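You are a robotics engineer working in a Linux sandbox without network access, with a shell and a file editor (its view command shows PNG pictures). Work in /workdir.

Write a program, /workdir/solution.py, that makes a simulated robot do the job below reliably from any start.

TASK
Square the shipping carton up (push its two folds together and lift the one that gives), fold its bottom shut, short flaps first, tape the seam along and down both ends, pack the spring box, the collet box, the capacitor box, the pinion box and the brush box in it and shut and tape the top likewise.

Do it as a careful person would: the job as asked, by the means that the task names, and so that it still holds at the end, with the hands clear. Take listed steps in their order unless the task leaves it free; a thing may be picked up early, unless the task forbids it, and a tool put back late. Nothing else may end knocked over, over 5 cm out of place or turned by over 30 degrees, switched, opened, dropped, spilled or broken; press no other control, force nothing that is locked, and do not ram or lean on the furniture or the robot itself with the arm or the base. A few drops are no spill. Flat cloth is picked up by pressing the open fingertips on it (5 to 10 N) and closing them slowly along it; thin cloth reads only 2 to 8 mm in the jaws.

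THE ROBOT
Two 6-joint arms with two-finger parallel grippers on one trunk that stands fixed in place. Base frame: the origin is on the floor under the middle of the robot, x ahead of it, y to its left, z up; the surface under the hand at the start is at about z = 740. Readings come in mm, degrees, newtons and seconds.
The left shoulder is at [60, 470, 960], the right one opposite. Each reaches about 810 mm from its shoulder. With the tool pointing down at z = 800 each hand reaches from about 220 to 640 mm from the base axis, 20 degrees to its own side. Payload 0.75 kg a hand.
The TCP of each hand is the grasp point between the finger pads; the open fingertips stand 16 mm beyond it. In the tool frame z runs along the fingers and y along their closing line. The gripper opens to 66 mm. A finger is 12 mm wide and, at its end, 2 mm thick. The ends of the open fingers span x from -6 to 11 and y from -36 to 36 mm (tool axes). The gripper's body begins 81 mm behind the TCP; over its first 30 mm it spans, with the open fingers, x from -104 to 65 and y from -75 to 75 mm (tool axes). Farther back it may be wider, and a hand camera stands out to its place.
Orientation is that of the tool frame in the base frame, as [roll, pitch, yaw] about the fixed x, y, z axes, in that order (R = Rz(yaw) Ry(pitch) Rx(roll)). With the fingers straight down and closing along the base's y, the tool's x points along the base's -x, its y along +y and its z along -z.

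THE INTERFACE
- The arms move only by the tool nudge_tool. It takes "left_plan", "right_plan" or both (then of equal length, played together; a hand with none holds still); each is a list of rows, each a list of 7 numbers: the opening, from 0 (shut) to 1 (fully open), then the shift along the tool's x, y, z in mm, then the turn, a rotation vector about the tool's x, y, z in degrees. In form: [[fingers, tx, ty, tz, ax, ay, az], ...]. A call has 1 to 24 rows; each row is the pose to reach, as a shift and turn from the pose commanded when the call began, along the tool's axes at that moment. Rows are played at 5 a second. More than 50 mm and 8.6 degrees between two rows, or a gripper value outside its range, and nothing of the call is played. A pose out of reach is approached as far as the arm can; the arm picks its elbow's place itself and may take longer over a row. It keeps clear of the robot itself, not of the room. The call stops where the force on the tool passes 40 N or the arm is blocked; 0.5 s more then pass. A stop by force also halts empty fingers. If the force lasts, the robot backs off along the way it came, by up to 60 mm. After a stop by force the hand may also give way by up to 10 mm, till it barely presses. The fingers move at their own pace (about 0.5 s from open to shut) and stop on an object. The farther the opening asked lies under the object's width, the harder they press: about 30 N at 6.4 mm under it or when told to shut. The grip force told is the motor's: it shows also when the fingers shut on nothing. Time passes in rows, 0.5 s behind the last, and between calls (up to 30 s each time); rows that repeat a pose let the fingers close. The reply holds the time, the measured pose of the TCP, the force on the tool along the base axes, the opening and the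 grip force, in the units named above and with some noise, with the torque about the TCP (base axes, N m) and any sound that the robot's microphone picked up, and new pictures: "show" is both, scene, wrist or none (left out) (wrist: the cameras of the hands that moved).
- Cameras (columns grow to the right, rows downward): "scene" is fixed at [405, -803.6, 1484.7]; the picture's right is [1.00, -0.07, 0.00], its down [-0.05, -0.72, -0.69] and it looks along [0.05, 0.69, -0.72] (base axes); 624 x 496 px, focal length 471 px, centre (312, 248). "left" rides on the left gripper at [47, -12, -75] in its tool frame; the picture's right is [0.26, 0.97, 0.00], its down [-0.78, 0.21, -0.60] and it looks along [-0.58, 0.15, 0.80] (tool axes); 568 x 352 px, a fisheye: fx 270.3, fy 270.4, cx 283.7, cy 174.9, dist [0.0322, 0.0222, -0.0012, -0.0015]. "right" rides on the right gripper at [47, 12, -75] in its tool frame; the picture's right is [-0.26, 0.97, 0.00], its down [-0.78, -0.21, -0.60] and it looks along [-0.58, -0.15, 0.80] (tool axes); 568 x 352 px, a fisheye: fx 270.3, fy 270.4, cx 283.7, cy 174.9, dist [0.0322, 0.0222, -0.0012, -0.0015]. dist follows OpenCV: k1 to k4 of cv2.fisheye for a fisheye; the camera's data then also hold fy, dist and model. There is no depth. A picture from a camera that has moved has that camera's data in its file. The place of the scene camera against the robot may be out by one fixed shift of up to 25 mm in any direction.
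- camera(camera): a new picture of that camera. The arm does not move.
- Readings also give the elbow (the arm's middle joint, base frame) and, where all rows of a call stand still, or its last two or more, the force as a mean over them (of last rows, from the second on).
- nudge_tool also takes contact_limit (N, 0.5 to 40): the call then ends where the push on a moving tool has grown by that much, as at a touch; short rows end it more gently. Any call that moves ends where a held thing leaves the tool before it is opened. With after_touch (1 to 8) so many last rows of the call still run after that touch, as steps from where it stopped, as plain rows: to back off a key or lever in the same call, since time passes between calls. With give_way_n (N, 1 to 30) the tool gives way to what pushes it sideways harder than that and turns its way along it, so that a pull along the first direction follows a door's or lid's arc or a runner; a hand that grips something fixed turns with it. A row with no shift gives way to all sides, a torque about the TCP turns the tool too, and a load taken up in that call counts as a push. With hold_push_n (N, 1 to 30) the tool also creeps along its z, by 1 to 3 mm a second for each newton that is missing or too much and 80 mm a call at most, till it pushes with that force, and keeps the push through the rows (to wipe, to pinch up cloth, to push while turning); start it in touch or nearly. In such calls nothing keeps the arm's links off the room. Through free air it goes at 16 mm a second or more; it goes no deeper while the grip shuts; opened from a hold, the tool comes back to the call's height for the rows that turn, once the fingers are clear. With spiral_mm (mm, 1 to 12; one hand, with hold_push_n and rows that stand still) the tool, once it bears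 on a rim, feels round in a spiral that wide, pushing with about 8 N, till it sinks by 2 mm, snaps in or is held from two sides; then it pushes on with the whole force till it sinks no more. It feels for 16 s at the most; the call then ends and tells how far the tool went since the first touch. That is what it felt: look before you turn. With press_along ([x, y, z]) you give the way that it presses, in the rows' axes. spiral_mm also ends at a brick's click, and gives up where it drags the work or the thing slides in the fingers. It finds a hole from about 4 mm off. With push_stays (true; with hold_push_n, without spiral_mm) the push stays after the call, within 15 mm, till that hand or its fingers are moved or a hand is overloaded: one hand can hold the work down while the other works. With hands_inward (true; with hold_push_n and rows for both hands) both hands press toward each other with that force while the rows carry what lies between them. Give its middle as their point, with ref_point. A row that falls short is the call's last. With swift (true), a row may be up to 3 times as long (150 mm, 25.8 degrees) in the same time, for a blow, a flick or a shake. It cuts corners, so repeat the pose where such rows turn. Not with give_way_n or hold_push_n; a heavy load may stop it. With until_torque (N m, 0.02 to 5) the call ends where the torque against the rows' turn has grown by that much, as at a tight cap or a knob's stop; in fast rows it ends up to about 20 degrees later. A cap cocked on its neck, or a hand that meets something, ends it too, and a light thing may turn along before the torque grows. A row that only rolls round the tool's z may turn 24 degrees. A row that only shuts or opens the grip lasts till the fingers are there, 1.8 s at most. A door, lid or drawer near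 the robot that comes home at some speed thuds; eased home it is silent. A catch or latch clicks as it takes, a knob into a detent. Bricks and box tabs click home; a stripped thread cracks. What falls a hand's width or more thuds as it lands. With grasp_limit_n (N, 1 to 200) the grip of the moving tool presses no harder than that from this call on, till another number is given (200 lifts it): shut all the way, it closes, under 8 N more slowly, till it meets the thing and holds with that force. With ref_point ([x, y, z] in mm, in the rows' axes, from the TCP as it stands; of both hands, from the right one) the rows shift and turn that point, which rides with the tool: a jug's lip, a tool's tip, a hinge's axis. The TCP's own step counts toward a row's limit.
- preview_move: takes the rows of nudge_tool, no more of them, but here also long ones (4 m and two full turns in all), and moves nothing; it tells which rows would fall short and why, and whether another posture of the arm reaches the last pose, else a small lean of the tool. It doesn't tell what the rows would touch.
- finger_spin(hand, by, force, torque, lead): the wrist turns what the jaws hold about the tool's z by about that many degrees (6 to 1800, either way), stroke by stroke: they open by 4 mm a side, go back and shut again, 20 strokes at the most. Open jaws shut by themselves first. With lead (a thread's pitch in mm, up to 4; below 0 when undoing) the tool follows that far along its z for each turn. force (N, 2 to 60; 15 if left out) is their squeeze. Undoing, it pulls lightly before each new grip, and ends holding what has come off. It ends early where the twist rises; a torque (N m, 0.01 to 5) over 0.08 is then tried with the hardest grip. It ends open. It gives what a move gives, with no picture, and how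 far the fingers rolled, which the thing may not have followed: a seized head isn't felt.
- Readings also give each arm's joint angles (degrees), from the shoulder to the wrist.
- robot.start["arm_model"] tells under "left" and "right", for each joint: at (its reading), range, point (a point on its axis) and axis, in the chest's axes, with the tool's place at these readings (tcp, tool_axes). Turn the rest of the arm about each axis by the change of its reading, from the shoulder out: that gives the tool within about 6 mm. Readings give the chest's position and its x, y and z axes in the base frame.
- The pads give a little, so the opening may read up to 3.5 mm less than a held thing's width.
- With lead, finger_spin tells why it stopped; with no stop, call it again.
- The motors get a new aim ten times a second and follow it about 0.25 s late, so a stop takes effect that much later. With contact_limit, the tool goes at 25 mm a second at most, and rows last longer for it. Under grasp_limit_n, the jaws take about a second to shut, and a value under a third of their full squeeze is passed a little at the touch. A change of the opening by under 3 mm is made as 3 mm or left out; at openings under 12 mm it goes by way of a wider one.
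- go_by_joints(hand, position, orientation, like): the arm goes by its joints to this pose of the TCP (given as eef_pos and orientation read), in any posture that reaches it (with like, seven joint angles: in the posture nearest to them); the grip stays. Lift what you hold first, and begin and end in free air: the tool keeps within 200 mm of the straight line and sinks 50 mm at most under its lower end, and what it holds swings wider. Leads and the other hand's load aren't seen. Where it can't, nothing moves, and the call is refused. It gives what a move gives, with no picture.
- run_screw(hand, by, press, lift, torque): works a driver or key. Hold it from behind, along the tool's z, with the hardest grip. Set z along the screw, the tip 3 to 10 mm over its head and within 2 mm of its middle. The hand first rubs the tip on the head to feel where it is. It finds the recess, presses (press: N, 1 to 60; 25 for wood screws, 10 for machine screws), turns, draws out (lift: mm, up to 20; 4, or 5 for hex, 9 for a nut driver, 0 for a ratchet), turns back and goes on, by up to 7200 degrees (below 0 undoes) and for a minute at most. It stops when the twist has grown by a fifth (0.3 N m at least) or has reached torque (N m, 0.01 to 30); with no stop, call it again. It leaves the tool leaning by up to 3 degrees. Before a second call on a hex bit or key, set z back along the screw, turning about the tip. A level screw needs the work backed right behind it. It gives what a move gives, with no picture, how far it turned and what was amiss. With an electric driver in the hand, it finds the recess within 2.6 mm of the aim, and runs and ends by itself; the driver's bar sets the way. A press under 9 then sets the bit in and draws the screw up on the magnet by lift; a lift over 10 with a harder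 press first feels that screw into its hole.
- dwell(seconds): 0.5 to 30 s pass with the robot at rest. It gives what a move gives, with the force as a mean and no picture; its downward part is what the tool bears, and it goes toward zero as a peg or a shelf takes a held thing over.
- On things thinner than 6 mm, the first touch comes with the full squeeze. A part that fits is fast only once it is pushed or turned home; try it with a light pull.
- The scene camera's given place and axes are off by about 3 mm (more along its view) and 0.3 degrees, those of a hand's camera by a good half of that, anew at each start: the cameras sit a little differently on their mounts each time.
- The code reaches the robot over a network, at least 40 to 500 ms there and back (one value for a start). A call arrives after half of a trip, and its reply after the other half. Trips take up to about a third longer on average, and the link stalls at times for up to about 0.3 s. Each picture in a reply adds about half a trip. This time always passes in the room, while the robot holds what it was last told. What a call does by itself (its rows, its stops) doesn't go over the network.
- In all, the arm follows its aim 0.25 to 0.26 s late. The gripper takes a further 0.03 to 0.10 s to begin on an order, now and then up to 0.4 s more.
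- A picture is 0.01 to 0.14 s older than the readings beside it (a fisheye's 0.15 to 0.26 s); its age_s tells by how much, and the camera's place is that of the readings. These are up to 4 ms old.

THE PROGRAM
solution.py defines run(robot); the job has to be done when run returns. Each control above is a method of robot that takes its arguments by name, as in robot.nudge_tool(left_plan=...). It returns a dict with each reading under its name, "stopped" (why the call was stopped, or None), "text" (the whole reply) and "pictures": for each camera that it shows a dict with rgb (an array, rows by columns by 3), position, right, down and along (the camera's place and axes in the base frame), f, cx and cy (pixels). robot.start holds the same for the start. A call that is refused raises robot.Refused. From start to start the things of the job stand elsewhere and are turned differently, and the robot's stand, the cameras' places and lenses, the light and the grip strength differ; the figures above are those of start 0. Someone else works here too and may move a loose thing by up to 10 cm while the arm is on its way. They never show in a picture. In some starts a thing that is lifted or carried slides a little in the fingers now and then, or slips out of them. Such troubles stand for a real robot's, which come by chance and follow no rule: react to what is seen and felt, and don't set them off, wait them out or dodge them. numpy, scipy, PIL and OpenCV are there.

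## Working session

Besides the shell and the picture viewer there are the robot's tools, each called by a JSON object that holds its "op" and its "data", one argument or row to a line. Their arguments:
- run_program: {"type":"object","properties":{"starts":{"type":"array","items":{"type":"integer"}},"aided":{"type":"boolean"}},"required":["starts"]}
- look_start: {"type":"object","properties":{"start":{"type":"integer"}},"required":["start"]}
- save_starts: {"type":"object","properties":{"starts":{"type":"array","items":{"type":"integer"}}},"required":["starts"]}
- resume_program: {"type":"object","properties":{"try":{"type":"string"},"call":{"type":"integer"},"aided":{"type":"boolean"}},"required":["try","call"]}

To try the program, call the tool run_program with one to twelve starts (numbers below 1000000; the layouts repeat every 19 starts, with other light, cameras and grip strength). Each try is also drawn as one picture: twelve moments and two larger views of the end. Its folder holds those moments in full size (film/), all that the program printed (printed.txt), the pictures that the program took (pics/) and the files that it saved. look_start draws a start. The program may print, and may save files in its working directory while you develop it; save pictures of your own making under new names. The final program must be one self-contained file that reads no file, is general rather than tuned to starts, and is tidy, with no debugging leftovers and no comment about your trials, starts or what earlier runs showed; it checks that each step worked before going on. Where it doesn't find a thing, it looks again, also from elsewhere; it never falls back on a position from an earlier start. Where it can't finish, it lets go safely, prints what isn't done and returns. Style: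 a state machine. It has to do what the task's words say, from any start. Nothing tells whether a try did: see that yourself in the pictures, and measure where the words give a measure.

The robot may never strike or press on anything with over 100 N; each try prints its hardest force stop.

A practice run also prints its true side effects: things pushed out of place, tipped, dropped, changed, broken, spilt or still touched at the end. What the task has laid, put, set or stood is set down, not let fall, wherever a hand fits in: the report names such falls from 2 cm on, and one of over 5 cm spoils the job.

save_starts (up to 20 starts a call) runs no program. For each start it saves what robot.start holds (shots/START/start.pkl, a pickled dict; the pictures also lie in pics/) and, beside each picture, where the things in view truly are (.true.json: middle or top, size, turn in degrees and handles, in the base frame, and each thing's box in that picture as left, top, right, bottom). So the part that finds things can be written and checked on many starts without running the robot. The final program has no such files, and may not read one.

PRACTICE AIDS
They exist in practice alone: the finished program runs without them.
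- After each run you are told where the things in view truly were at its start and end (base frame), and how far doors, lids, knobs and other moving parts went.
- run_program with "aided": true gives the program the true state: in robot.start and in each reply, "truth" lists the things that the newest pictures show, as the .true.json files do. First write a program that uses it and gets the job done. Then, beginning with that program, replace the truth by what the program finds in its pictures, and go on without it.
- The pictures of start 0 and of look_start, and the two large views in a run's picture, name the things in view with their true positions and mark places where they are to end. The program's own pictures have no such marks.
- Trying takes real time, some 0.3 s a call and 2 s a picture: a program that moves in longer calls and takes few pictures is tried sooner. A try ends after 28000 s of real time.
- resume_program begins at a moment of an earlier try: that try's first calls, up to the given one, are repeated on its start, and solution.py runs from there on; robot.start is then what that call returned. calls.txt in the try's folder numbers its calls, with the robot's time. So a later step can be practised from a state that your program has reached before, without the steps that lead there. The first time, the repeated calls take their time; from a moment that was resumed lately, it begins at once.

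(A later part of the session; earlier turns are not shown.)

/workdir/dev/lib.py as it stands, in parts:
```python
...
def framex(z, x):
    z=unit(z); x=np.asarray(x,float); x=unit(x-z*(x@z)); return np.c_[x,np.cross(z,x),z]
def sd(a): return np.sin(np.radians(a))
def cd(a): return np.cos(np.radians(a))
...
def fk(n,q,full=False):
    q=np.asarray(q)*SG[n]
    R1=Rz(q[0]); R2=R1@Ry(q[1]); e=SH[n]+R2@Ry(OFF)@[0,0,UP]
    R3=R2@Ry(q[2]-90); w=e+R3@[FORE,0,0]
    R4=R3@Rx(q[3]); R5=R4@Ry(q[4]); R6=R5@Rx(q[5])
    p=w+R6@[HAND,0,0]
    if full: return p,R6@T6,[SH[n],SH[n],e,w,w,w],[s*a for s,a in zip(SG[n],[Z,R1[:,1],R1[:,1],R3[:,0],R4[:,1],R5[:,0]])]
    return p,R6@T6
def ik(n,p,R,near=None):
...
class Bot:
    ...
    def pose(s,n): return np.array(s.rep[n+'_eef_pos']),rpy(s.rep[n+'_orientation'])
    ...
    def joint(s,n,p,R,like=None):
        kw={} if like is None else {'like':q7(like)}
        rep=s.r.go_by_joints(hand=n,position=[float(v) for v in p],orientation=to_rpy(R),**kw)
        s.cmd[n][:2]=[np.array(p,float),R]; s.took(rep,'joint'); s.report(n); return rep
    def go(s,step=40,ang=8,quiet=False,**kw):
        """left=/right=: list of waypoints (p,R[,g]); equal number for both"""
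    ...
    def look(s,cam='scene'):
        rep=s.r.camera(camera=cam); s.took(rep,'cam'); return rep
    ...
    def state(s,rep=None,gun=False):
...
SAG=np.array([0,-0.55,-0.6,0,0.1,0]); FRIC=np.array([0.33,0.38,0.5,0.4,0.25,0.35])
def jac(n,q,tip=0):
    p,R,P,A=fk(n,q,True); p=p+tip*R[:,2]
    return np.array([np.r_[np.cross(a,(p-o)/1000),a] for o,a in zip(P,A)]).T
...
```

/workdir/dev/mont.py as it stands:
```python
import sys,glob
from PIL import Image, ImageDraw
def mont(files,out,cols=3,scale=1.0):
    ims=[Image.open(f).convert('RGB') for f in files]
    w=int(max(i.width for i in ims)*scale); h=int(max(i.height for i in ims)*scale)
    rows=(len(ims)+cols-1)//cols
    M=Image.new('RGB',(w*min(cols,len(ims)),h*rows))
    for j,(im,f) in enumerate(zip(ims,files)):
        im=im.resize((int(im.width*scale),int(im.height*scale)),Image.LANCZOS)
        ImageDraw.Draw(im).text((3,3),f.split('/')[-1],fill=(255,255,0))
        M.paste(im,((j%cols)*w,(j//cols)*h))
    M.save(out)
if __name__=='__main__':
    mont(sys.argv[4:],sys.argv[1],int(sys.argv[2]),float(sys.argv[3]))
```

{"op": "resume_program", "data": {
  "try": "runs/008_start18",
  "call": 14,
  "aided": true
}}

```text
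start 18: the program ran to its end; ended at 58 s after 18 calls; force stops 0; side effects: none; picture: runs/013_start18/film.png
truly, at the start (base frame, mm): shipping carton middle [463.0, -45.0, 742.0], turned -90.0 degrees; spring box middle [440.0, 269.0, 753.0], turned -82.0 degrees; shipping carton inside top [421.0, -45.0, 818.0], turned -90.0 degrees; collet box middle [370.0, 283.0, 755.0], turned -106.0 degrees; capacitor box middle [462.0, 148.0, 756.0], turned -169.0 degrees; pinion box middle [515.0, 281.0, 758.0], turned -7.0 degrees; brush box middle [593.0, 277.0, 752.0], turned 98.0 degrees; shipping carton front bottom flap middle [377.0, -44.0, 742.0], turned to 0.0 degrees (shut 90.0, open 0.0); shipping carton back bottom flap middle [376.0, -194.0, 751.0], turned to 0.0 degrees (shut 90.0, open 0.0); shipping carton left bottom flap middle [381.0, -9.0, 748.0], turned to 0.0 degrees (shut 90.0, open 0.0); shipping carton right bottom flap middle [380.0, -229.0, 744.0], turned to -0.0 degrees (shut 90.0, open 0.0); shipping carton left wall middle [463.0, -10.0, 748.0], turned to 2.0 degrees (shut 90.0, open 0.0); shipping carton back wall middle [462.0, -195.0, 751.0], turned to 178.0 degrees (shut 90.0, open 0.0); shipping carton right wall middle [462.0, -230.0, 744.0], turned to 2.0 degrees (shut 90.0, open 0.0); shipping carton front top flap middle [550.0, -45.0, 742.0], turned to 0.0 degrees (shut 90.0, open 0.0); shipping carton left top flap middle [546.0, -10.0, 748.0], turned to 0.0 degrees (shut 90.0, open 0.0)
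truly, at the end (base frame, mm): shipping carton middle [457.0, -66.0, 742.0], turned -86.0 degrees; spring box middle [440.0, 269.0, 753.0], turned -82.0 degrees; shipping carton inside top [415.0, -69.0, 818.0], turned -86.0 degrees; collet box middle [370.0, 283.0, 755.0], turned -106.0 degrees; capacitor box middle [462.0, 148.0, 756.0], turned -169.0 degrees; pinion box middle [515.0, 281.0, 758.0], turned -7.0 degrees; brush box middle [593.0, 277.0, 752.0], turned 98.0 degrees; shipping carton left wall middle [455.0, -31.0, 748.0], turned to 2.0 degrees (shut 90.0, open 0.0); shipping carton left top flap middle [537.0, -26.0, 748.0], turned to 0.0 degrees (shut 90.0, open 0.0); shipping carton left bottom flap middle [372.0, -36.0, 748.0], turned to 0.0 degrees (shut 90.0, open 0.0); shipping carton front top flap middle [543.0, -60.0, 742.0], turned to 0.0 degrees (shut 90.0, open 0.0); shipping carton front bottom flap middle [371.0, -71.0, 742.0], turned to 0.0 degrees (shut 90.0, open 0.0); shipping carton back wall middle [466.0, -215.0, 751.0], turned to 178.0 degrees (shut 90.0, open 0.0); shipping carton back top flap middle [553.0, -210.0, 751.0], turned to 0.2 degrees (shut 90.0, open 0.0); shipping carton right wall middle [469.0, -251.0, 744.0], turned to 2.0 degrees (shut 90.0, open 0.0); shipping carton back bottom flap middle [380.0, -221.0, 751.0], turned to 0.2 degrees (shut 90.0, open 0.0)
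truly, parts that move: shipping carton front bottom flap turns from 90 (shut) to 0 (open) degrees: 0 at the start, 0 to 0 on the way, 0 at the end; shipping carton back bottom flap turns from 90 (shut) to 0 (open) degrees: 0 at the start, 0 to 0.2 on the way, 0.2 at the end; shipping carton left bottom flap turns from 90 (shut) to 0 (open) degrees: 0 at the start, 0 to 0 on the way, 0 at the end; shipping carton right bottom flap turns from 90 (shut) to 0 (open) degrees: -0 at the start, -0.1 to -0 on the way, -0.1 at the end; shipping carton left wall turns from 90 (shut) to 0 (open) degrees: 2 at the start, 2 to 2 on the way, 2 at the end; shipping carton back wall turns from 90 (shut) to 0 (open) degrees: 178 at the start, 178 to 178 on the way, 178 at the end; shipping carton right wall turns from 90 (shut) to 0 (open) degrees: 2 at the start, 2 to 2 on the way, 2 at the end; shipping carton front top flap turns from 90 (shut) to 0 (open) degrees: 0 at the start, 0 to 0 on the way, 0 at the end
0, -2.9, 0.7] [-2.6, -2.2, -0.1] [ 1.7 -1.1  0.6] [  1.7  -9.5 -19.7] stopped in row 4 (right hand): the arm was blocked; the commanded pose is now the measured one
#16 C[457.0, -66.0, 742.0] yaw-86.0 tilt0 RW=2 LW=2 BW=178 RBF=-0 LBF=0 BBF=0 LTF=0 RTF=-0 BTF=0 
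   F (10, 22) [-1.8, 1.8, -3.5] [-2.4, -1.1, -5.3] [-16.4 -22.4   2.3] [-7.  22.3  2.2] None
#17 C[457.0, -66.0, 742.0] yaw-86.0 tilt0 LW=2 RW=2 BW=178 LTF=0 LBF=0 RBF=-0 BBF=0 RTF=-0 BTF=0 
   F (4, 35) [5.0, -4.6, -3.1] [-1.2, -1.3, -5.5] [ -6.6 -13.2   2.5] [-2.2  7.9  0.2] None
#18 C[457.0, -66.0, 742.0] yaw-86.0 tilt0 LW=2 LTF=0 LBF=0 BW=178 RW=2 BBF=0 RBF=-0 FBF=0 BTF=0 
   F (4, 50) [6.9, -6.4, -2.4] [-1.8, -1.3, -5.8] [ -6.4 -13.2   2.7] [-3.4  7.8 -0.7] None
#19 C[457.0, -66.0, 742.0] yaw-86.0 tilt0 LW=2 LTF=0 LBF=0 BW=178 RW=2 FBF=0 BTF=0 BBF=0 RTF=-0 
   F (0, 70) [7.5, -5.8, -2.7] [-2.9, -2.2, -4.0] [ 0.6 -3.3  1.4] [ 1.6 -2.4 -1. ] None
#20 C[457.0, -66.0, 742.0] yaw-86.0 tilt0 LW=2 LTF=0 LBF=0 FBF=0 BW=178 BTF=0 RW=2 BBF=0 RTF=-0 
   F (0, 90) [2.8, -3.6, -0.9] [-8.9, -5.4, 0.0] [ 0.  -2.4  1.3] [ 2.  -1.7  8.3] None
#21 C[457.0, -66.0, 742.0] yaw-86.0 tilt0 LW=2 LTF=0 LBF=0 FBF=0 BW=178 BTF=0 RW=2 BBF=0 RTF=-0 
   F (0, 90) [1.6, -2.8, -0.8] [-8.0, -5.8, 0.4] [ 0.2 -2.3  1.4] [ 2.3 -1.5  8.4] None
#22 C[457.0, -66.0, 742.0] yaw-86.0 tilt0 LW=2 LTF=0 BW=178 RW=2 LBF=0 BTF=0 RTF=-0 BBF=0 RBF=-0 
   F (0, 50) [1.3, -1.8, -0.9] [9.5, 4.0, -3.1] [ 0.3 -2.2  1.5] [4.1 3.9 2.1] None
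#24 C[457.0, -66.0, 742.0] yaw-86.0 tilt0 LW=2 LTF=0 BW=178 RW=2 LBF=0 BTF=0 RTF=-0 BBF=0 RBF=-0 
#25 C[457.0, -66.0, 742.0] yaw-86.0 tilt0 LW=2 LTF=0 LBF=0 FTF=0 FBF=0 BW=178 BTF=0 BBF=0 RW=2 
   F (0, 110) [1.0, -1.5, -1.0] [-10.4, -7.2, -0.7] [ 0.6 -1.9  1.7] [ 2.3 -1.   7.8] None
#26 C[457.0, -66.0, 742.0] yaw-86.0 tilt0 LW=2 LTF=0 LBF=0 BW=178 RW=2 FBF=0 BTF=0 BBF=0 RTF=-0 
   F (0, 70) [0.5, -1.9, -0.7] [10.1, 4.9, -2.7] [ 0.6 -1.8  1.8] [4.  3.8 1.5] None
#28 C[457.0, -66.0, 742.0] yaw-86.0 tilt0 LW=2 LTF=0 LBF=0 BW=178 RW=2 FBF=0 BTF=0 BBF=0 RTF=-0 
#29 C[457.0, -66.0, 742.0] yaw-86.0 tilt0 LW=2 LTF=0 LBF=0 FTF=0 FBF=0 BW=178 BTF=0 BBF=0 RW=2 
   F (0, 130) [0.6, -0.9, -1.0] [-10.1, -8.8, 1.3] [ 0.9 -1.6  2.1] [ 3.5 -2.1  7.9] None
#30 C[457.0, -66.0, 742.0] yaw-86.0 tilt0 LW=2 LTF=0 LBF=0 FTF=0 FBF=0 BW=178 BTF=0 RW=2 BBF=0 
   F (0, 90) [1.0, -1.5, -0.2] [10.5, 5.7, -1.0] [ 0.9 -1.6  2.1] [3.3 4.  1.2] None
#32 C[457.0, -66.0, 742.0] yaw-86.0 tilt0 LW=2 LTF=0 LBF=0 FTF=0 FBF=0 BW=178 BTF=0 RW=2 BBF=0
```

```bash
cd /workdir && cat >> dev/lib.py <<'EOF'

def place(b,tol=0.8,n_it=5,verbose=True,**tg):
    """joint-space correction with the friction dead band jumped"""
    for it in range(n_it):
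        way={}
        for n,t in tg.items():
            p,R=t[:2]; a,A=b.pose(n)
            if np.linalg.norm(p-a)<=tol: continue
            q=ik(n,a,A,b.q(n)); qd=ik(n,p,R,q); qc=ik(n,*b.cmd[n][:2],q)
            e=qd-q; lead=qc-q-SAG
            # wrist joints: only fix large errors, and let the first three joints make up for the rest
            move=np.abs(e)>np.array([0,0,0,1.0,1.0,1.5]); J=jac(n,q)[:3]*1000*np.pi/180
            e[3:]*=move[3:]
            e[:3]=np.linalg.solve(J[:,:3],p-a-J[:,3:]@e[3:])
            move[:3]=np.abs(e[:3])>0.03
            s=np.sign(e); new=np.where(s*lead>0.6*FRIC,lead,s*0.8*FRIC)
            qn=np.where(move,q+e+SAG+new,qc)
            way[n]=fk(n,qn)
        if not way: break
        b.go(quiet=True,**way)
    if verbose: print('   placed',*[f"{n} {b.pose(n)[0]-t[0]}" for n,t in tg.items()],'#',b.ncall,'it',it)
def find_table(b,n,drop=30,step=3):
    z=b.pose(n)[0][2]; out=[]
    for i in range(int(drop/step)):
        b.go(quiet=True,**{n:(b.cmd[n][0]-step*Z,None)})
        z2=b.pose(n)[0][2]; out.append(round(z2,1))
        if len(out)>3 and out[-3]-out[-1]<0.4*step: break
    print('   z',out)
    return out[-1]
EOF
cat > solution.py <<'EOF'
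import sys; sys.path.insert(0,'/workdir/dev')
from lib import *
def run(robot):
    b=Bot(robot)
    C=np.array([463,-45,740.]); X=np.array([0,-1.,0]); Y=np.cross(Z,X)
    P=lambda x,y,z: C+x*X+y*Y+z*Z
    RL=framex(-Z*cd(45)+Y*sd(45),-X)
    tl=lambda p: p-16*RL[:,2]+15*RL[:,1]*np.sign(RL[2,1])
    print(ik('left',tl(P(20,-130,5)),RL))
    b.joint('left',tl(P(20,-140,90)),RL)
    b.go(left=(tl(P(20,-140,30)),RL,30/66),quiet=True)
    place(b,left=(tl(P(20,-136,14)),RL)); b.look('left')
    z0=find_table(b,'left'); b.look('left')
    p=tl(P(20,-132,0)); p[2]=z0+6.5
    place(b,left=(p,RL)); b.look('left')
    for i in range(3):
        p=p+7*Y
        place(b,left=(p,RL),n_it=2); b.look('left'); b.state()
EOF
```

```text
(no output)
```

{"op": "run_program", "data": {
  "starts": [18],
  "aided": true
}}

```text
start 18: the program ran to its end; ended at 31 s after 31 calls; force stops 0; side effects: none; picture: runs/014_start18/film.png
truly, at the start (base frame, mm): shipping carton middle [463.0, -45.0, 742.0], turned -90.0 degrees; spring box middle [440.0, 269.0, 753.0], turned -82.0 degrees; shipping carton inside top [421.0, -45.0, 818.0], turned -90.0 degrees; collet box middle [370.0, 283.0, 755.0], turned -106.0 degrees; capacitor box middle [462.0, 148.0, 756.0], turned -169.0 degrees; pinion box middle [515.0, 281.0, 758.0], turned -7.0 degrees; brush box middle [593.0, 277.0, 752.0], turned 98.0 degrees; shipping carton front bottom flap middle [377.0, -44.0, 742.0], turned to 0.0 degrees (shut 90.0, open 0.0); shipping carton back bottom flap middle [376.0, -194.0, 751.0], turned to 0.0 degrees (shut 90.0, open 0.0); shipping carton left bottom flap middle [381.0, -9.0, 748.0], turned to 0.0 degrees (shut 90.0, open 0.0); shipping carton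 right bottom flap middle [380.0, -229.0, 744.0], turned to -0.0 degrees (shut 90.0, open 0.0); shipping carton left wall middle [463.0, -10.0, 748.0], turned to 2.0 degrees (shut 90.0, open 0.0); shipping carton back wall middle [462.0, -195.0, 751.0], turned to 178.0 degrees (shut 90.0, open 0.0); shipping carton right wall middle [462.0, -230.0, 744.0], turned to 2.0 degrees (shut 90.0, open 0.0); shipping carton front top flap middle [550.0, -45.0, 742.0], turned to 0.0 degrees (shut 90.0, open 0.0); shipping carton left top flap middle [546.0, -10.0, 748.0], turned to 0.0 degrees (shut 90.0, open 0.0)
truly, at the end (base frame, mm): shipping carton middle [463.0, -45.0, 742.0], turned -90.0 degrees; spring box middle [440.0, 269.0, 753.0], turned -82.0 degrees; shipping carton inside top [421.0, -45.0, 818.0], turned -90.0 degrees; collet box middle [370.0, 283.0, 755.0], turned -106.0 degrees; capacitor box middle [462.0, 148.0, 756.0], turned -169.0 degrees; pinion box middle [515.0, 281.0, 758.0], turned -7.0 degrees; brush box middle [593.0, 277.0, 752.0], turned 98.0 degrees; shipping carton front bottom flap middle [377.0, -44.0, 742.0], turned to 0.0 degrees (shut 90.0, open 0.0); shipping carton left bottom flap middle [381.0, -9.0, 748.0], turned to 0.0 degrees (shut 90.0, open 0.0); shipping carton left wall middle [463.0, -10.0, 748.0], turned to 2.0 degrees (shut 90.0, open 0.0); shipping carton back bottom flap middle [376.0, -194.0, 751.0], turned to 0.0 degrees (shut 90.0, open 0.0); shipping carton right bottom flap middle [380.0, -229.0, 744.0], turned to -0.0 degrees (shut 90.0, open 0.0); shipping carton back wall middle [462.0, -195.0, 751.0], turned to 178.0 degrees (shut 90.0, open 0.0); shipping carton front top flap middle [550.0, -45.0,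 742.0], turned to 0.0 degrees (shut 90.0, open 0.0); shipping carton right wall middle [462.0, -230.0, 744.0], turned to 2.0 degrees (shut 90.0, open 0.0); shipping carton left top flap middle [546.0, -10.0, 748.0], turned to 0.0 degrees (shut 90.0, open 0.0)
truly, parts that move: shipping carton front bottom flap turns from 90 (shut) to 0 (open) degrees: 0 at the start, 0 to 0 on the way, 0 at the end; shipping carton back bottom flap turns from 90 (shut) to 0 (open) degrees: 0 at the start, 0 to 0 on the way, 0 at the end; shipping carton left bottom flap turns from 90 (shut) to 0 (open) degrees: 0 at the start, 0 to 0 on the way, 0 at the end; shipping carton right bottom flap turns from 90 (shut) to 0 (open) degrees: -0 at the start, -0 to -0 on the way, -0 at the end; shipping carton left wall turns from 90 (shut) to 0 (open) degrees: 2 at the start, 2 to 2 on the way, 2 at the end; shipping carton back wall turns from 90 (shut) to 0 (open) degrees: 178 at the start, 178 to 178 on the way, 178 at the end; shipping carton right wall turns from 90 (shut) to 0 (open) degrees: 2 at the start, 2 to 2 on the way, 2 at the end; shipping carton front top flap turns from 90 (shut) to 0 (open) degrees: 0 at the start, 0 to 0 on the way, 0 at the end
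[ 76.3  60.2  59.5 -52.3  60.2  13.6]
#1 t=4.6 l at [320.9 -60.  840.2] d=[ -1.4   5.  -11.7] r=[1.2 0.5 0.3] F=[-2.5 15.7  1.8] op=65.9  
   placed left [-0.3 -0.7 -0.6] # 7 it 4
   z [np.float64(777.6), np.float64(778.2), np.float64(778.4), np.float64(778.6)]
   placed left [-0.8  2.  -1.4] # 18 it 4
   placed left [ 0.1 -1.6 -0.6] # 21 it 1
#23 C[463.0, -45.0, 742.0] yaw-90.0 tilt0 FBF=0 LBF=0 BBF=0 LW=2 RBF=-0 BW=178 RW=2 FTF=0 LTF=0 
   placed left [ 0.4  0.8 -2.2] # 25 it 1
#27 C[463.0, -45.0, 742.0] yaw-90.0 tilt0 FBF=0 LBF=0 LW=2 BBF=0 RBF=-0 BW=178 RW=2 FTF=0 LTF=0 
   placed left [ 0.3 -0.6 -0.3] # 29 it 1
#31 C[463.0, -45.0, 742.0] yaw-90.0 tilt0 FBF=0 LBF=0 LW=2 BBF=0 RBF=-0 BW=178 FTF=0 RW=2 LTF=0
```

```bash
cd /workdir && R=$(ls -d runs/* | tail -1); python3 dev/mont.py view/a.png 3 1.0 $(ls $R/pics/*left.png | tail -n 6)
```

```text
(no output)
```

View /workdir/view/a.png

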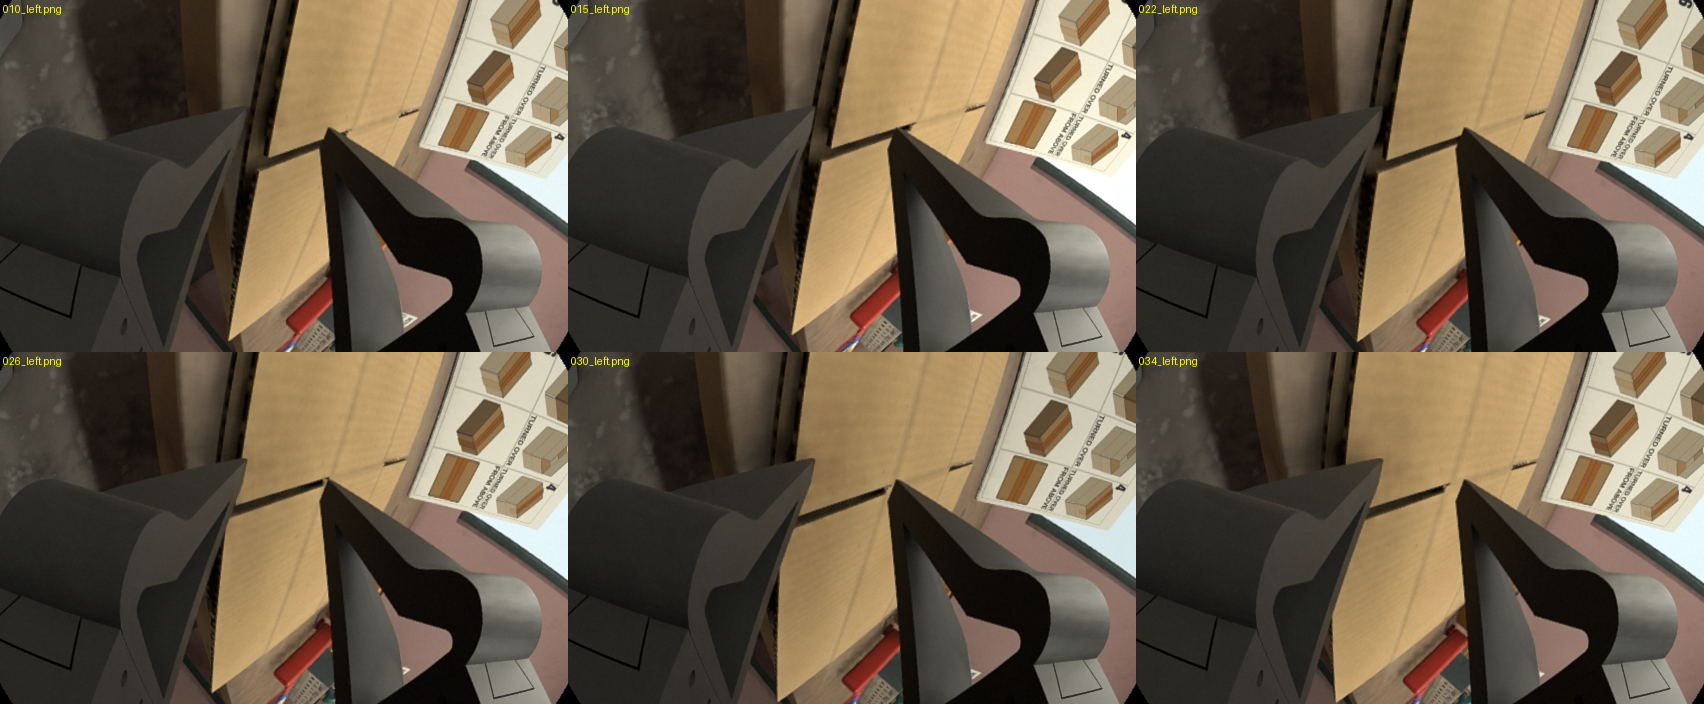

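```bash
cd /workdir && cat dev/lib.py && cat solution.py && ls runs
```

```text
import numpy as np, pickle, os
from scipy.spatial.transform import Rotation as Rot, Slerp
np.set_printoptions(suppress=True, precision=1, linewidth=200)
Z=np.array([0,0,1.0])
def rpy(o): return Rot.from_euler('xyz', o, degrees=True).as_matrix()
def to_rpy(R): return [float(v) for v in Rot.from_matrix(R).as_euler('xyz',degrees=True)]
def rv(v): return Rot.from_rotvec(v,degrees=True).as_matrix()
def to_rv(R): return Rot.from_matrix(R).as_rotvec(degrees=True)
def unit(v): v=np.asarray(v,float); return v/np.linalg.norm(v)
def frame(z, y):
    z=unit(z); y=np.asarray(y,float); y=unit(y-z*(y@z)); return np.c_[np.cross(y,z),y,z]
def framex(z, x):
    z=unit(z); x=np.asarray(x,float); x=unit(x-z*(x@z)); return np.c_[x,np.cross(z,x),z]
def sd(a): return np.sin(np.radians(a))
def cd(a): return np.cos(np.radians(a))
def Rx(a): c,s=cd(a),sd(a); return np.array([[1,0,0],[0,c,-s],[0,s,c]])
def Ry(a): c,s=cd(a),sd(a); return np.array([[c,0,s],[0,1,0],[-s,0,c]])
def Rz(a): c,s=cd(a),sd(a); return np.array([[c,-s,0],[s,c,0],[0,0,1]])
UP,FORE,HAND,OFF=305.94,300.0,200.0,11.31
SH={'left':np.array([60,470,960.]),'right':np.array([60,-470,960.])}
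SG={'left':np.array([-1,1,1,-1,1,-1]),'right':np.ones(6)}
LO=np.array([-175,-104,2,-175,-105,-175.]); HI=np.array([175,70,178,175,126,175.])
T6=Ry(90)
def q6(j): return np.array([j[0],j[1],j[3],j[4],j[5],j[6]],float)
def q7(q): return [float(v) for v in (q[0],q[1],0,q[2],q[3],q[4],q[5])]
def fk(n,q,full=False):
    q=np.asarray(q)*SG[n]
    R1=Rz(q[0]); R2=R1@Ry(q[1]); e=SH[n]+R2@Ry(OFF)@[0,0,UP]
    R3=R2@Ry(q[2]-90); w=e+R3@[FORE,0,0]
    R4=R3@Rx(q[3]); R5=R4@Ry(q[4]); R6=R5@Rx(q[5])
    p=w+R6@[HAND,0,0]
    if full: return p,R6@T6,[SH[n],SH[n],e,w,w,w],[s*a for s,a in zip(SG[n],[Z,R1[:,1],R1[:,1],R3[:,0],R4[:,1],R5[:,0]])]
    return p,R6@T6
def ik(n,p,R,near=None):
    w=np.asarray(p)-HAND*R[:,2]-SH[n]
    d=np.linalg.norm(w)
    if d>UP+FORE-0.5: return None
    q1=np.degrees(np.arctan2(w[1],w[0])); r=np.hypot(w[0],w[1])
    a=np.degrees(np.arccos((UP*UP+d*d-FORE*FORE)/(2*UP*d))); b=np.degrees(np.arccos((UP*UP+FORE*FORE-d*d)/(2*UP*FORE)))
    q2=np.degrees(np.arctan2(r,w[2]))-a-OFF; q3=180-b+OFF
    M=(Rz(q1)@Ry(q2+q3-90)).T@R@T6.T
    q5=np.degrees(np.arccos(np.clip(M[0,0],-1,1))); q4=np.degrees(np.arctan2(M[1,0],-M[2,0])); q6_=np.degrees(np.arctan2(M[0,1],M[0,2]))
    wr=lambda a:(a+180)%360-180
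    c=[np.array([q1,q2,q3,q4,q5,q6_])*SG[n],np.array([q1,q2,q3,wr(q4+180),-q5,wr(q6_+180)])*SG[n]]
    if near is None: return c[0]
    return min(c,key=lambda q:np.abs(q-near).sum())
def inlim(q): return q is not None and np.all(q>=LO) and np.all(q<=HI)

class Bot:
    def __init__(s,robot,state=None):
        s.r=robot; s.rep=robot.start; s.log=[]; s.ncall=0; s.truth={}
        s.cmd={n:[np.array(robot.start[n+'_eef_pos']),rpy(robot.start[n+'_orientation']),1.0] for n in SH}
        if state:
            f,k=state
            lg=pickle.load(open(f'/workdir/runs/{f}/log.pkl','rb'))
            s.log=[e for e in lg if e['n']<=k]; s.cmd=s.log[-1]['cmd']; s.ncall=k
            s.cmd={n:list(v) for n,v in s.cmd.items()}
            for e in s.log:
                for t in e['rep'].get('truth',[]): s.truth[t['name']]=t
        for t in robot.start.get('truth',[]): s.truth[t['name']]=t
    def took(s,rep,kind=''):
        s.ncall+=1
        if 'left_eef_pos' in rep: s.rep=rep
        for t in rep.get('truth',[]): s.truth[t['name']]=t
        r={k:v for k,v in rep.items() if k!='pictures'}
        s.log.append(dict(n=s.ncall,kind=kind,cmd={n:list(v) for n,v in s.cmd.items()},rep=r))
        pickle.dump(s.log,open('log.pkl','wb'))
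        return rep
    def pose(s,n): return np.array(s.rep[n+'_eef_pos']),rpy(s.rep[n+'_orientation'])
    def q(s,n): return q6(s.rep[n+'_joint angles'])
    def report(s,n):
        p,R=s.pose(n); c=s.cmd[n]
        extra=[l for l in s.rep['text'].split('\n') if not l.startswith(('left_','right_','chest','clock')) and 'joints allow' not in l]
        print(f"#{s.ncall} t={s.rep['clock']} {n[0]} at {p} d={p-c[0]} r={to_rv(R@c[1].T)} F={np.array(s.rep[n+'_force'])} op={s.rep[n+'_opening']} {s.rep['stopped'] or ''} {' '.join(extra)}")
    def joint(s,n,p,R,like=None):
        kw={} if like is None else {'like':q7(like)}
        rep=s.r.go_by_joints(hand=n,position=[float(v) for v in p],orientation=to_rpy(R),**kw)
        s.cmd[n][:2]=[np.array(p,float),R]; s.took(rep,'joint'); s.report(n); return rep
    def go(s,step=40,ang=8,quiet=False,**kw):
        """left=/right=: list of waypoints (p,R[,g]); equal number for both"""
        way={n:kw.pop(n) for n in SH if n in kw}
        for n in way:
            if not isinstance(way[n],list): way[n]=[way[n]]
        K=max(len(w) for w in way.values())
        for n in way: way[n]=way[n]+[way[n][-1]]*(K-len(way[n]))
        cur={n:list(s.cmd[n]) for n in way}; rows={n:[] for n in way}
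        for k in range(K):
            tg={}
            m=1
            for n in way:
                w=way[n][k]; p=cur[n][0] if w[0] is None else np.array(w[0],float); R=cur[n][1] if w[1] is None else w[1]; g=w[2] if len(w)>2 else cur[n][2]
                tg[n]=[p,R,g]
                m=max(m,np.ceil(np.linalg.norm(p-cur[n][0])/step-1e-6),np.ceil(np.linalg.norm(to_rv(cur[n][1].T@R))/ang-1e-6))
            for n in way:
                d=to_rv(cur[n][1].T@tg[n][1])
                for i in range(1,int(m)+1):
                    rows[n].append([cur[n][0]+(tg[n][0]-cur[n][0])*i/m,cur[n][1]@rv(d*i/m),tg[n][2]])
                cur[n]=tg[n]
        N=len(next(iter(rows.values()))); show=kw.pop('show',None)
        for n in way:
            q=s.q(n)
            for p,R,g in rows[n]:
                q2=ik(n,p,R,q)
                if not inlim(q2): print('!! out of reach',n,p,q2); break
                q=q2
        for a in range(0,N,24):
            plan={}
            for n in way:
                p0,R0,_=s.cmd[n]
                plan[n+'_plan']=[[float(v) for v in (g,*(R0.T@(p-p0)),*to_rv(R0.T@R))] for p,R,g in rows[n][a:a+24]]
            if a+24>=N and show: plan['show']=show
            rep=s.r.nudge_tool(**plan,**kw)
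            for n in way: s.cmd[n]=list(rows[n][a:a+24][-1])
            s.took(rep,'nudge')
            if rep['stopped']:
                for n in way: s.cmd[n][:2]=s.pose(n)
                break
        if not quiet or rep['stopped']:
            for n in way: s.report(n)
        return rep
    def settle(s,tol=2.0,n_it=3,**tg):
        """integral correction of position toward targets {hand:(p,R)}"""
        for it in range(n_it):
            way={}
            for n,(p,R) in tg.items():
                a,A=s.pose(n)
                if np.linalg.norm(p-a)>tol: way[n]=(s.cmd[n][0]+(p-a),None)
            if not way: break
            s.go(quiet=True,**way)
        for n,(p,R) in tg.items(): print('   settled',n,s.pose(n)[0]-p,'#',s.ncall)
    def look(s,cam='scene'):
        rep=s.r.camera(camera=cam); s.took(rep,'cam'); return rep
    def dwell(s,t): return s.took(s.r.dwell(seconds=t),'dwell')
    def state(s,rep=None,gun=False):
        rep=rep or s.look()
        out=f"#{s.ncall} "
        for t in rep['truth']:
            n=t['name']
            if n=='shipping carton': out+=f"C{t['centre']} yaw{t['yaw']} tilt{t['tilt']} "
            elif 'now' in t: out+=''.join(w[0] for w in n.split()[2:]).upper().replace('F','f',0)+f"={t['now']:.0f} "
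            elif 'tape' in n and gun: out+=str(t)
        print(out)

KP=np.array([85,265,227,48,70,25])*np.pi/180   # N m / deg
SAG=np.array([0,-0.55,-0.6,0,0.1,0]); FRIC=np.array([0.33,0.38,0.5,0.4,0.25,0.35])
def jac(n,q,tip=0):
    p,R,P,A=fk(n,q,True); p=p+tip*R[:,2]
    return np.array([np.r_[np.cross(a,(p-o)/1000),a] for o,a in zip(P,A)]).T
def loaded(b,n,p,R,F,tip=14,g=None):
    """command that makes the hand at (p,R) push with F"""
    q=ik(n,p,R,b.q(n)); dq=jac(n,q,tip)[:3].T@np.asarray(F,float)/KP
    r=fk(n,q+dq+SAG)
    return r if g is None else (*r,g)
def push(b,n,tip=14):
    p,R=b.pose(n); q=ik(n,p,R,b.q(n)); qc=ik(n,b.cmd[n][0],b.cmd[n][1],q)
    if qc is None or q is None: return np.zeros(3)
    w=1/(FRIC*KP)
    return np.linalg.lstsq(jac(n,q,tip)[:3].T*w[:,None],(qc-q-SAG)*KP*w,rcond=None)[0]

def rel(b,**kw):
    """rows given as base-frame shifts from the present command: hand=[(g,dp),...]"""
    plan={}
    for n in SH:
        if n in kw:
            R=b.cmd[n][1]; plan[n+'_plan']=[[float(v) for v in (g,*(R.T@np.asarray(d,float)),0,0,0)] for g,d in kw.pop(n)]
    rep=b.r.nudge_tool(**plan,**kw); b.took(rep,'rel')
    return rep
def notes(rep): return ' | '.join(l for l in rep['text'].split('\n') if not l.startswith(('left_','right_','chest','clock')) and 'joints allow' not in l)
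def touch(b,hands,drop=12):
    """lower until the tips rest on the table; returns"""
    b.go(quiet=True,step=4,**{n:(b.cmd[n][0]-drop*Z,None) for n in hands})

def place(b,tol=0.8,n_it=5,verbose=True,**tg):
    """joint-space correction with the friction dead band jumped"""
    for it in range(n_it):
        way={}
        for n,t in tg.items():
            p,R=t[:2]; a,A=b.pose(n)
            if np.linalg.norm(p-a)<=tol: continue
            q=ik(n,a,A,b.q(n)); qd=ik(n,p,R,q); qc=ik(n,*b.cmd[n][:2],q)
            e=qd-q; lead=qc-q-SAG
            # wrist joints: only fix large errors, and let the first three joints make up for the rest
            move=np.abs(e)>np.array([0,0,0,1.0,1.0,1.5]); J=jac(n,q)[:3]*1000*np.pi/180
            e[3:]*=move[3:]
            e[:3]=np.linalg.solve(J[:,:3],p-a-J[:,3:]@e[3:])
            move[:3]=np.abs(e[:3])>0.03
            s=np.sign(e); new=np.where(s*lead>0.6*FRIC,lead,s*0.8*FRIC)
            qn=np.where(move,q+e+SAG+new,qc)
            way[n]=fk(n,qn)
        if not way: break
        b.go(quiet=True,**way)
    if verbose: print('   placed',*[f"{n} {b.pose(n)[0]-t[0]}" for n,t in tg.items()],'#',b.ncall,'it',it)
def find_table(b,n,drop=30,step=3):
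    z=b.pose(n)[0][2]; out=[]
    for i in range(int(drop/step)):
        b.go(quiet=True,**{n:(b.cmd[n][0]-step*Z,None)})
        z2=b.pose(n)[0][2]; out.append(round(z2,1))
        if len(out)>3 and out[-3]-out[-1]<0.4*step: break
    print('   z',out)
    return out[-1]
import sys; sys.path.insert(0,'/workdir/dev')
from lib import *
def run(robot):
    b=Bot(robot)
    C=np.array([463,-45,740.]); X=np.array([0,-1.,0]); Y=np.cross(Z,X)
    P=lambda x,y,z: C+x*X+y*Y+z*Z
    RL=framex(-Z*cd(45)+Y*sd(45),-X)
    tl=lambda p: p-16*RL[:,2]+15*RL[:,1]*np.sign(RL[2,1])
    print(ik('left',tl(P(20,-130,5)),RL))
    b.joint('left',tl(P(20,-140,90)),RL)
    b.go(left=(tl(P(20,-140,30)),RL,30/66),quiet=True)
    place(b,left=(tl(P(20,-136,14)),RL)); b.look('left')
    z0=find_table(b,'left'); b.look('left')
    p=tl(P(20,-132,0)); p[2]=z0+6.5
    place(b,left=(p,RL)); b.look('left')
    for i in range(3):
        p=p+7*Y
        place(b,left=(p,RL),n_it=2); b.look('left'); b.state()
002_start2
003_start2
004_start2
005_start4
006_start2
007_start18
008_start18
009_start18
010_start0
011_start18
012_start18
013_start18
014_start18
```

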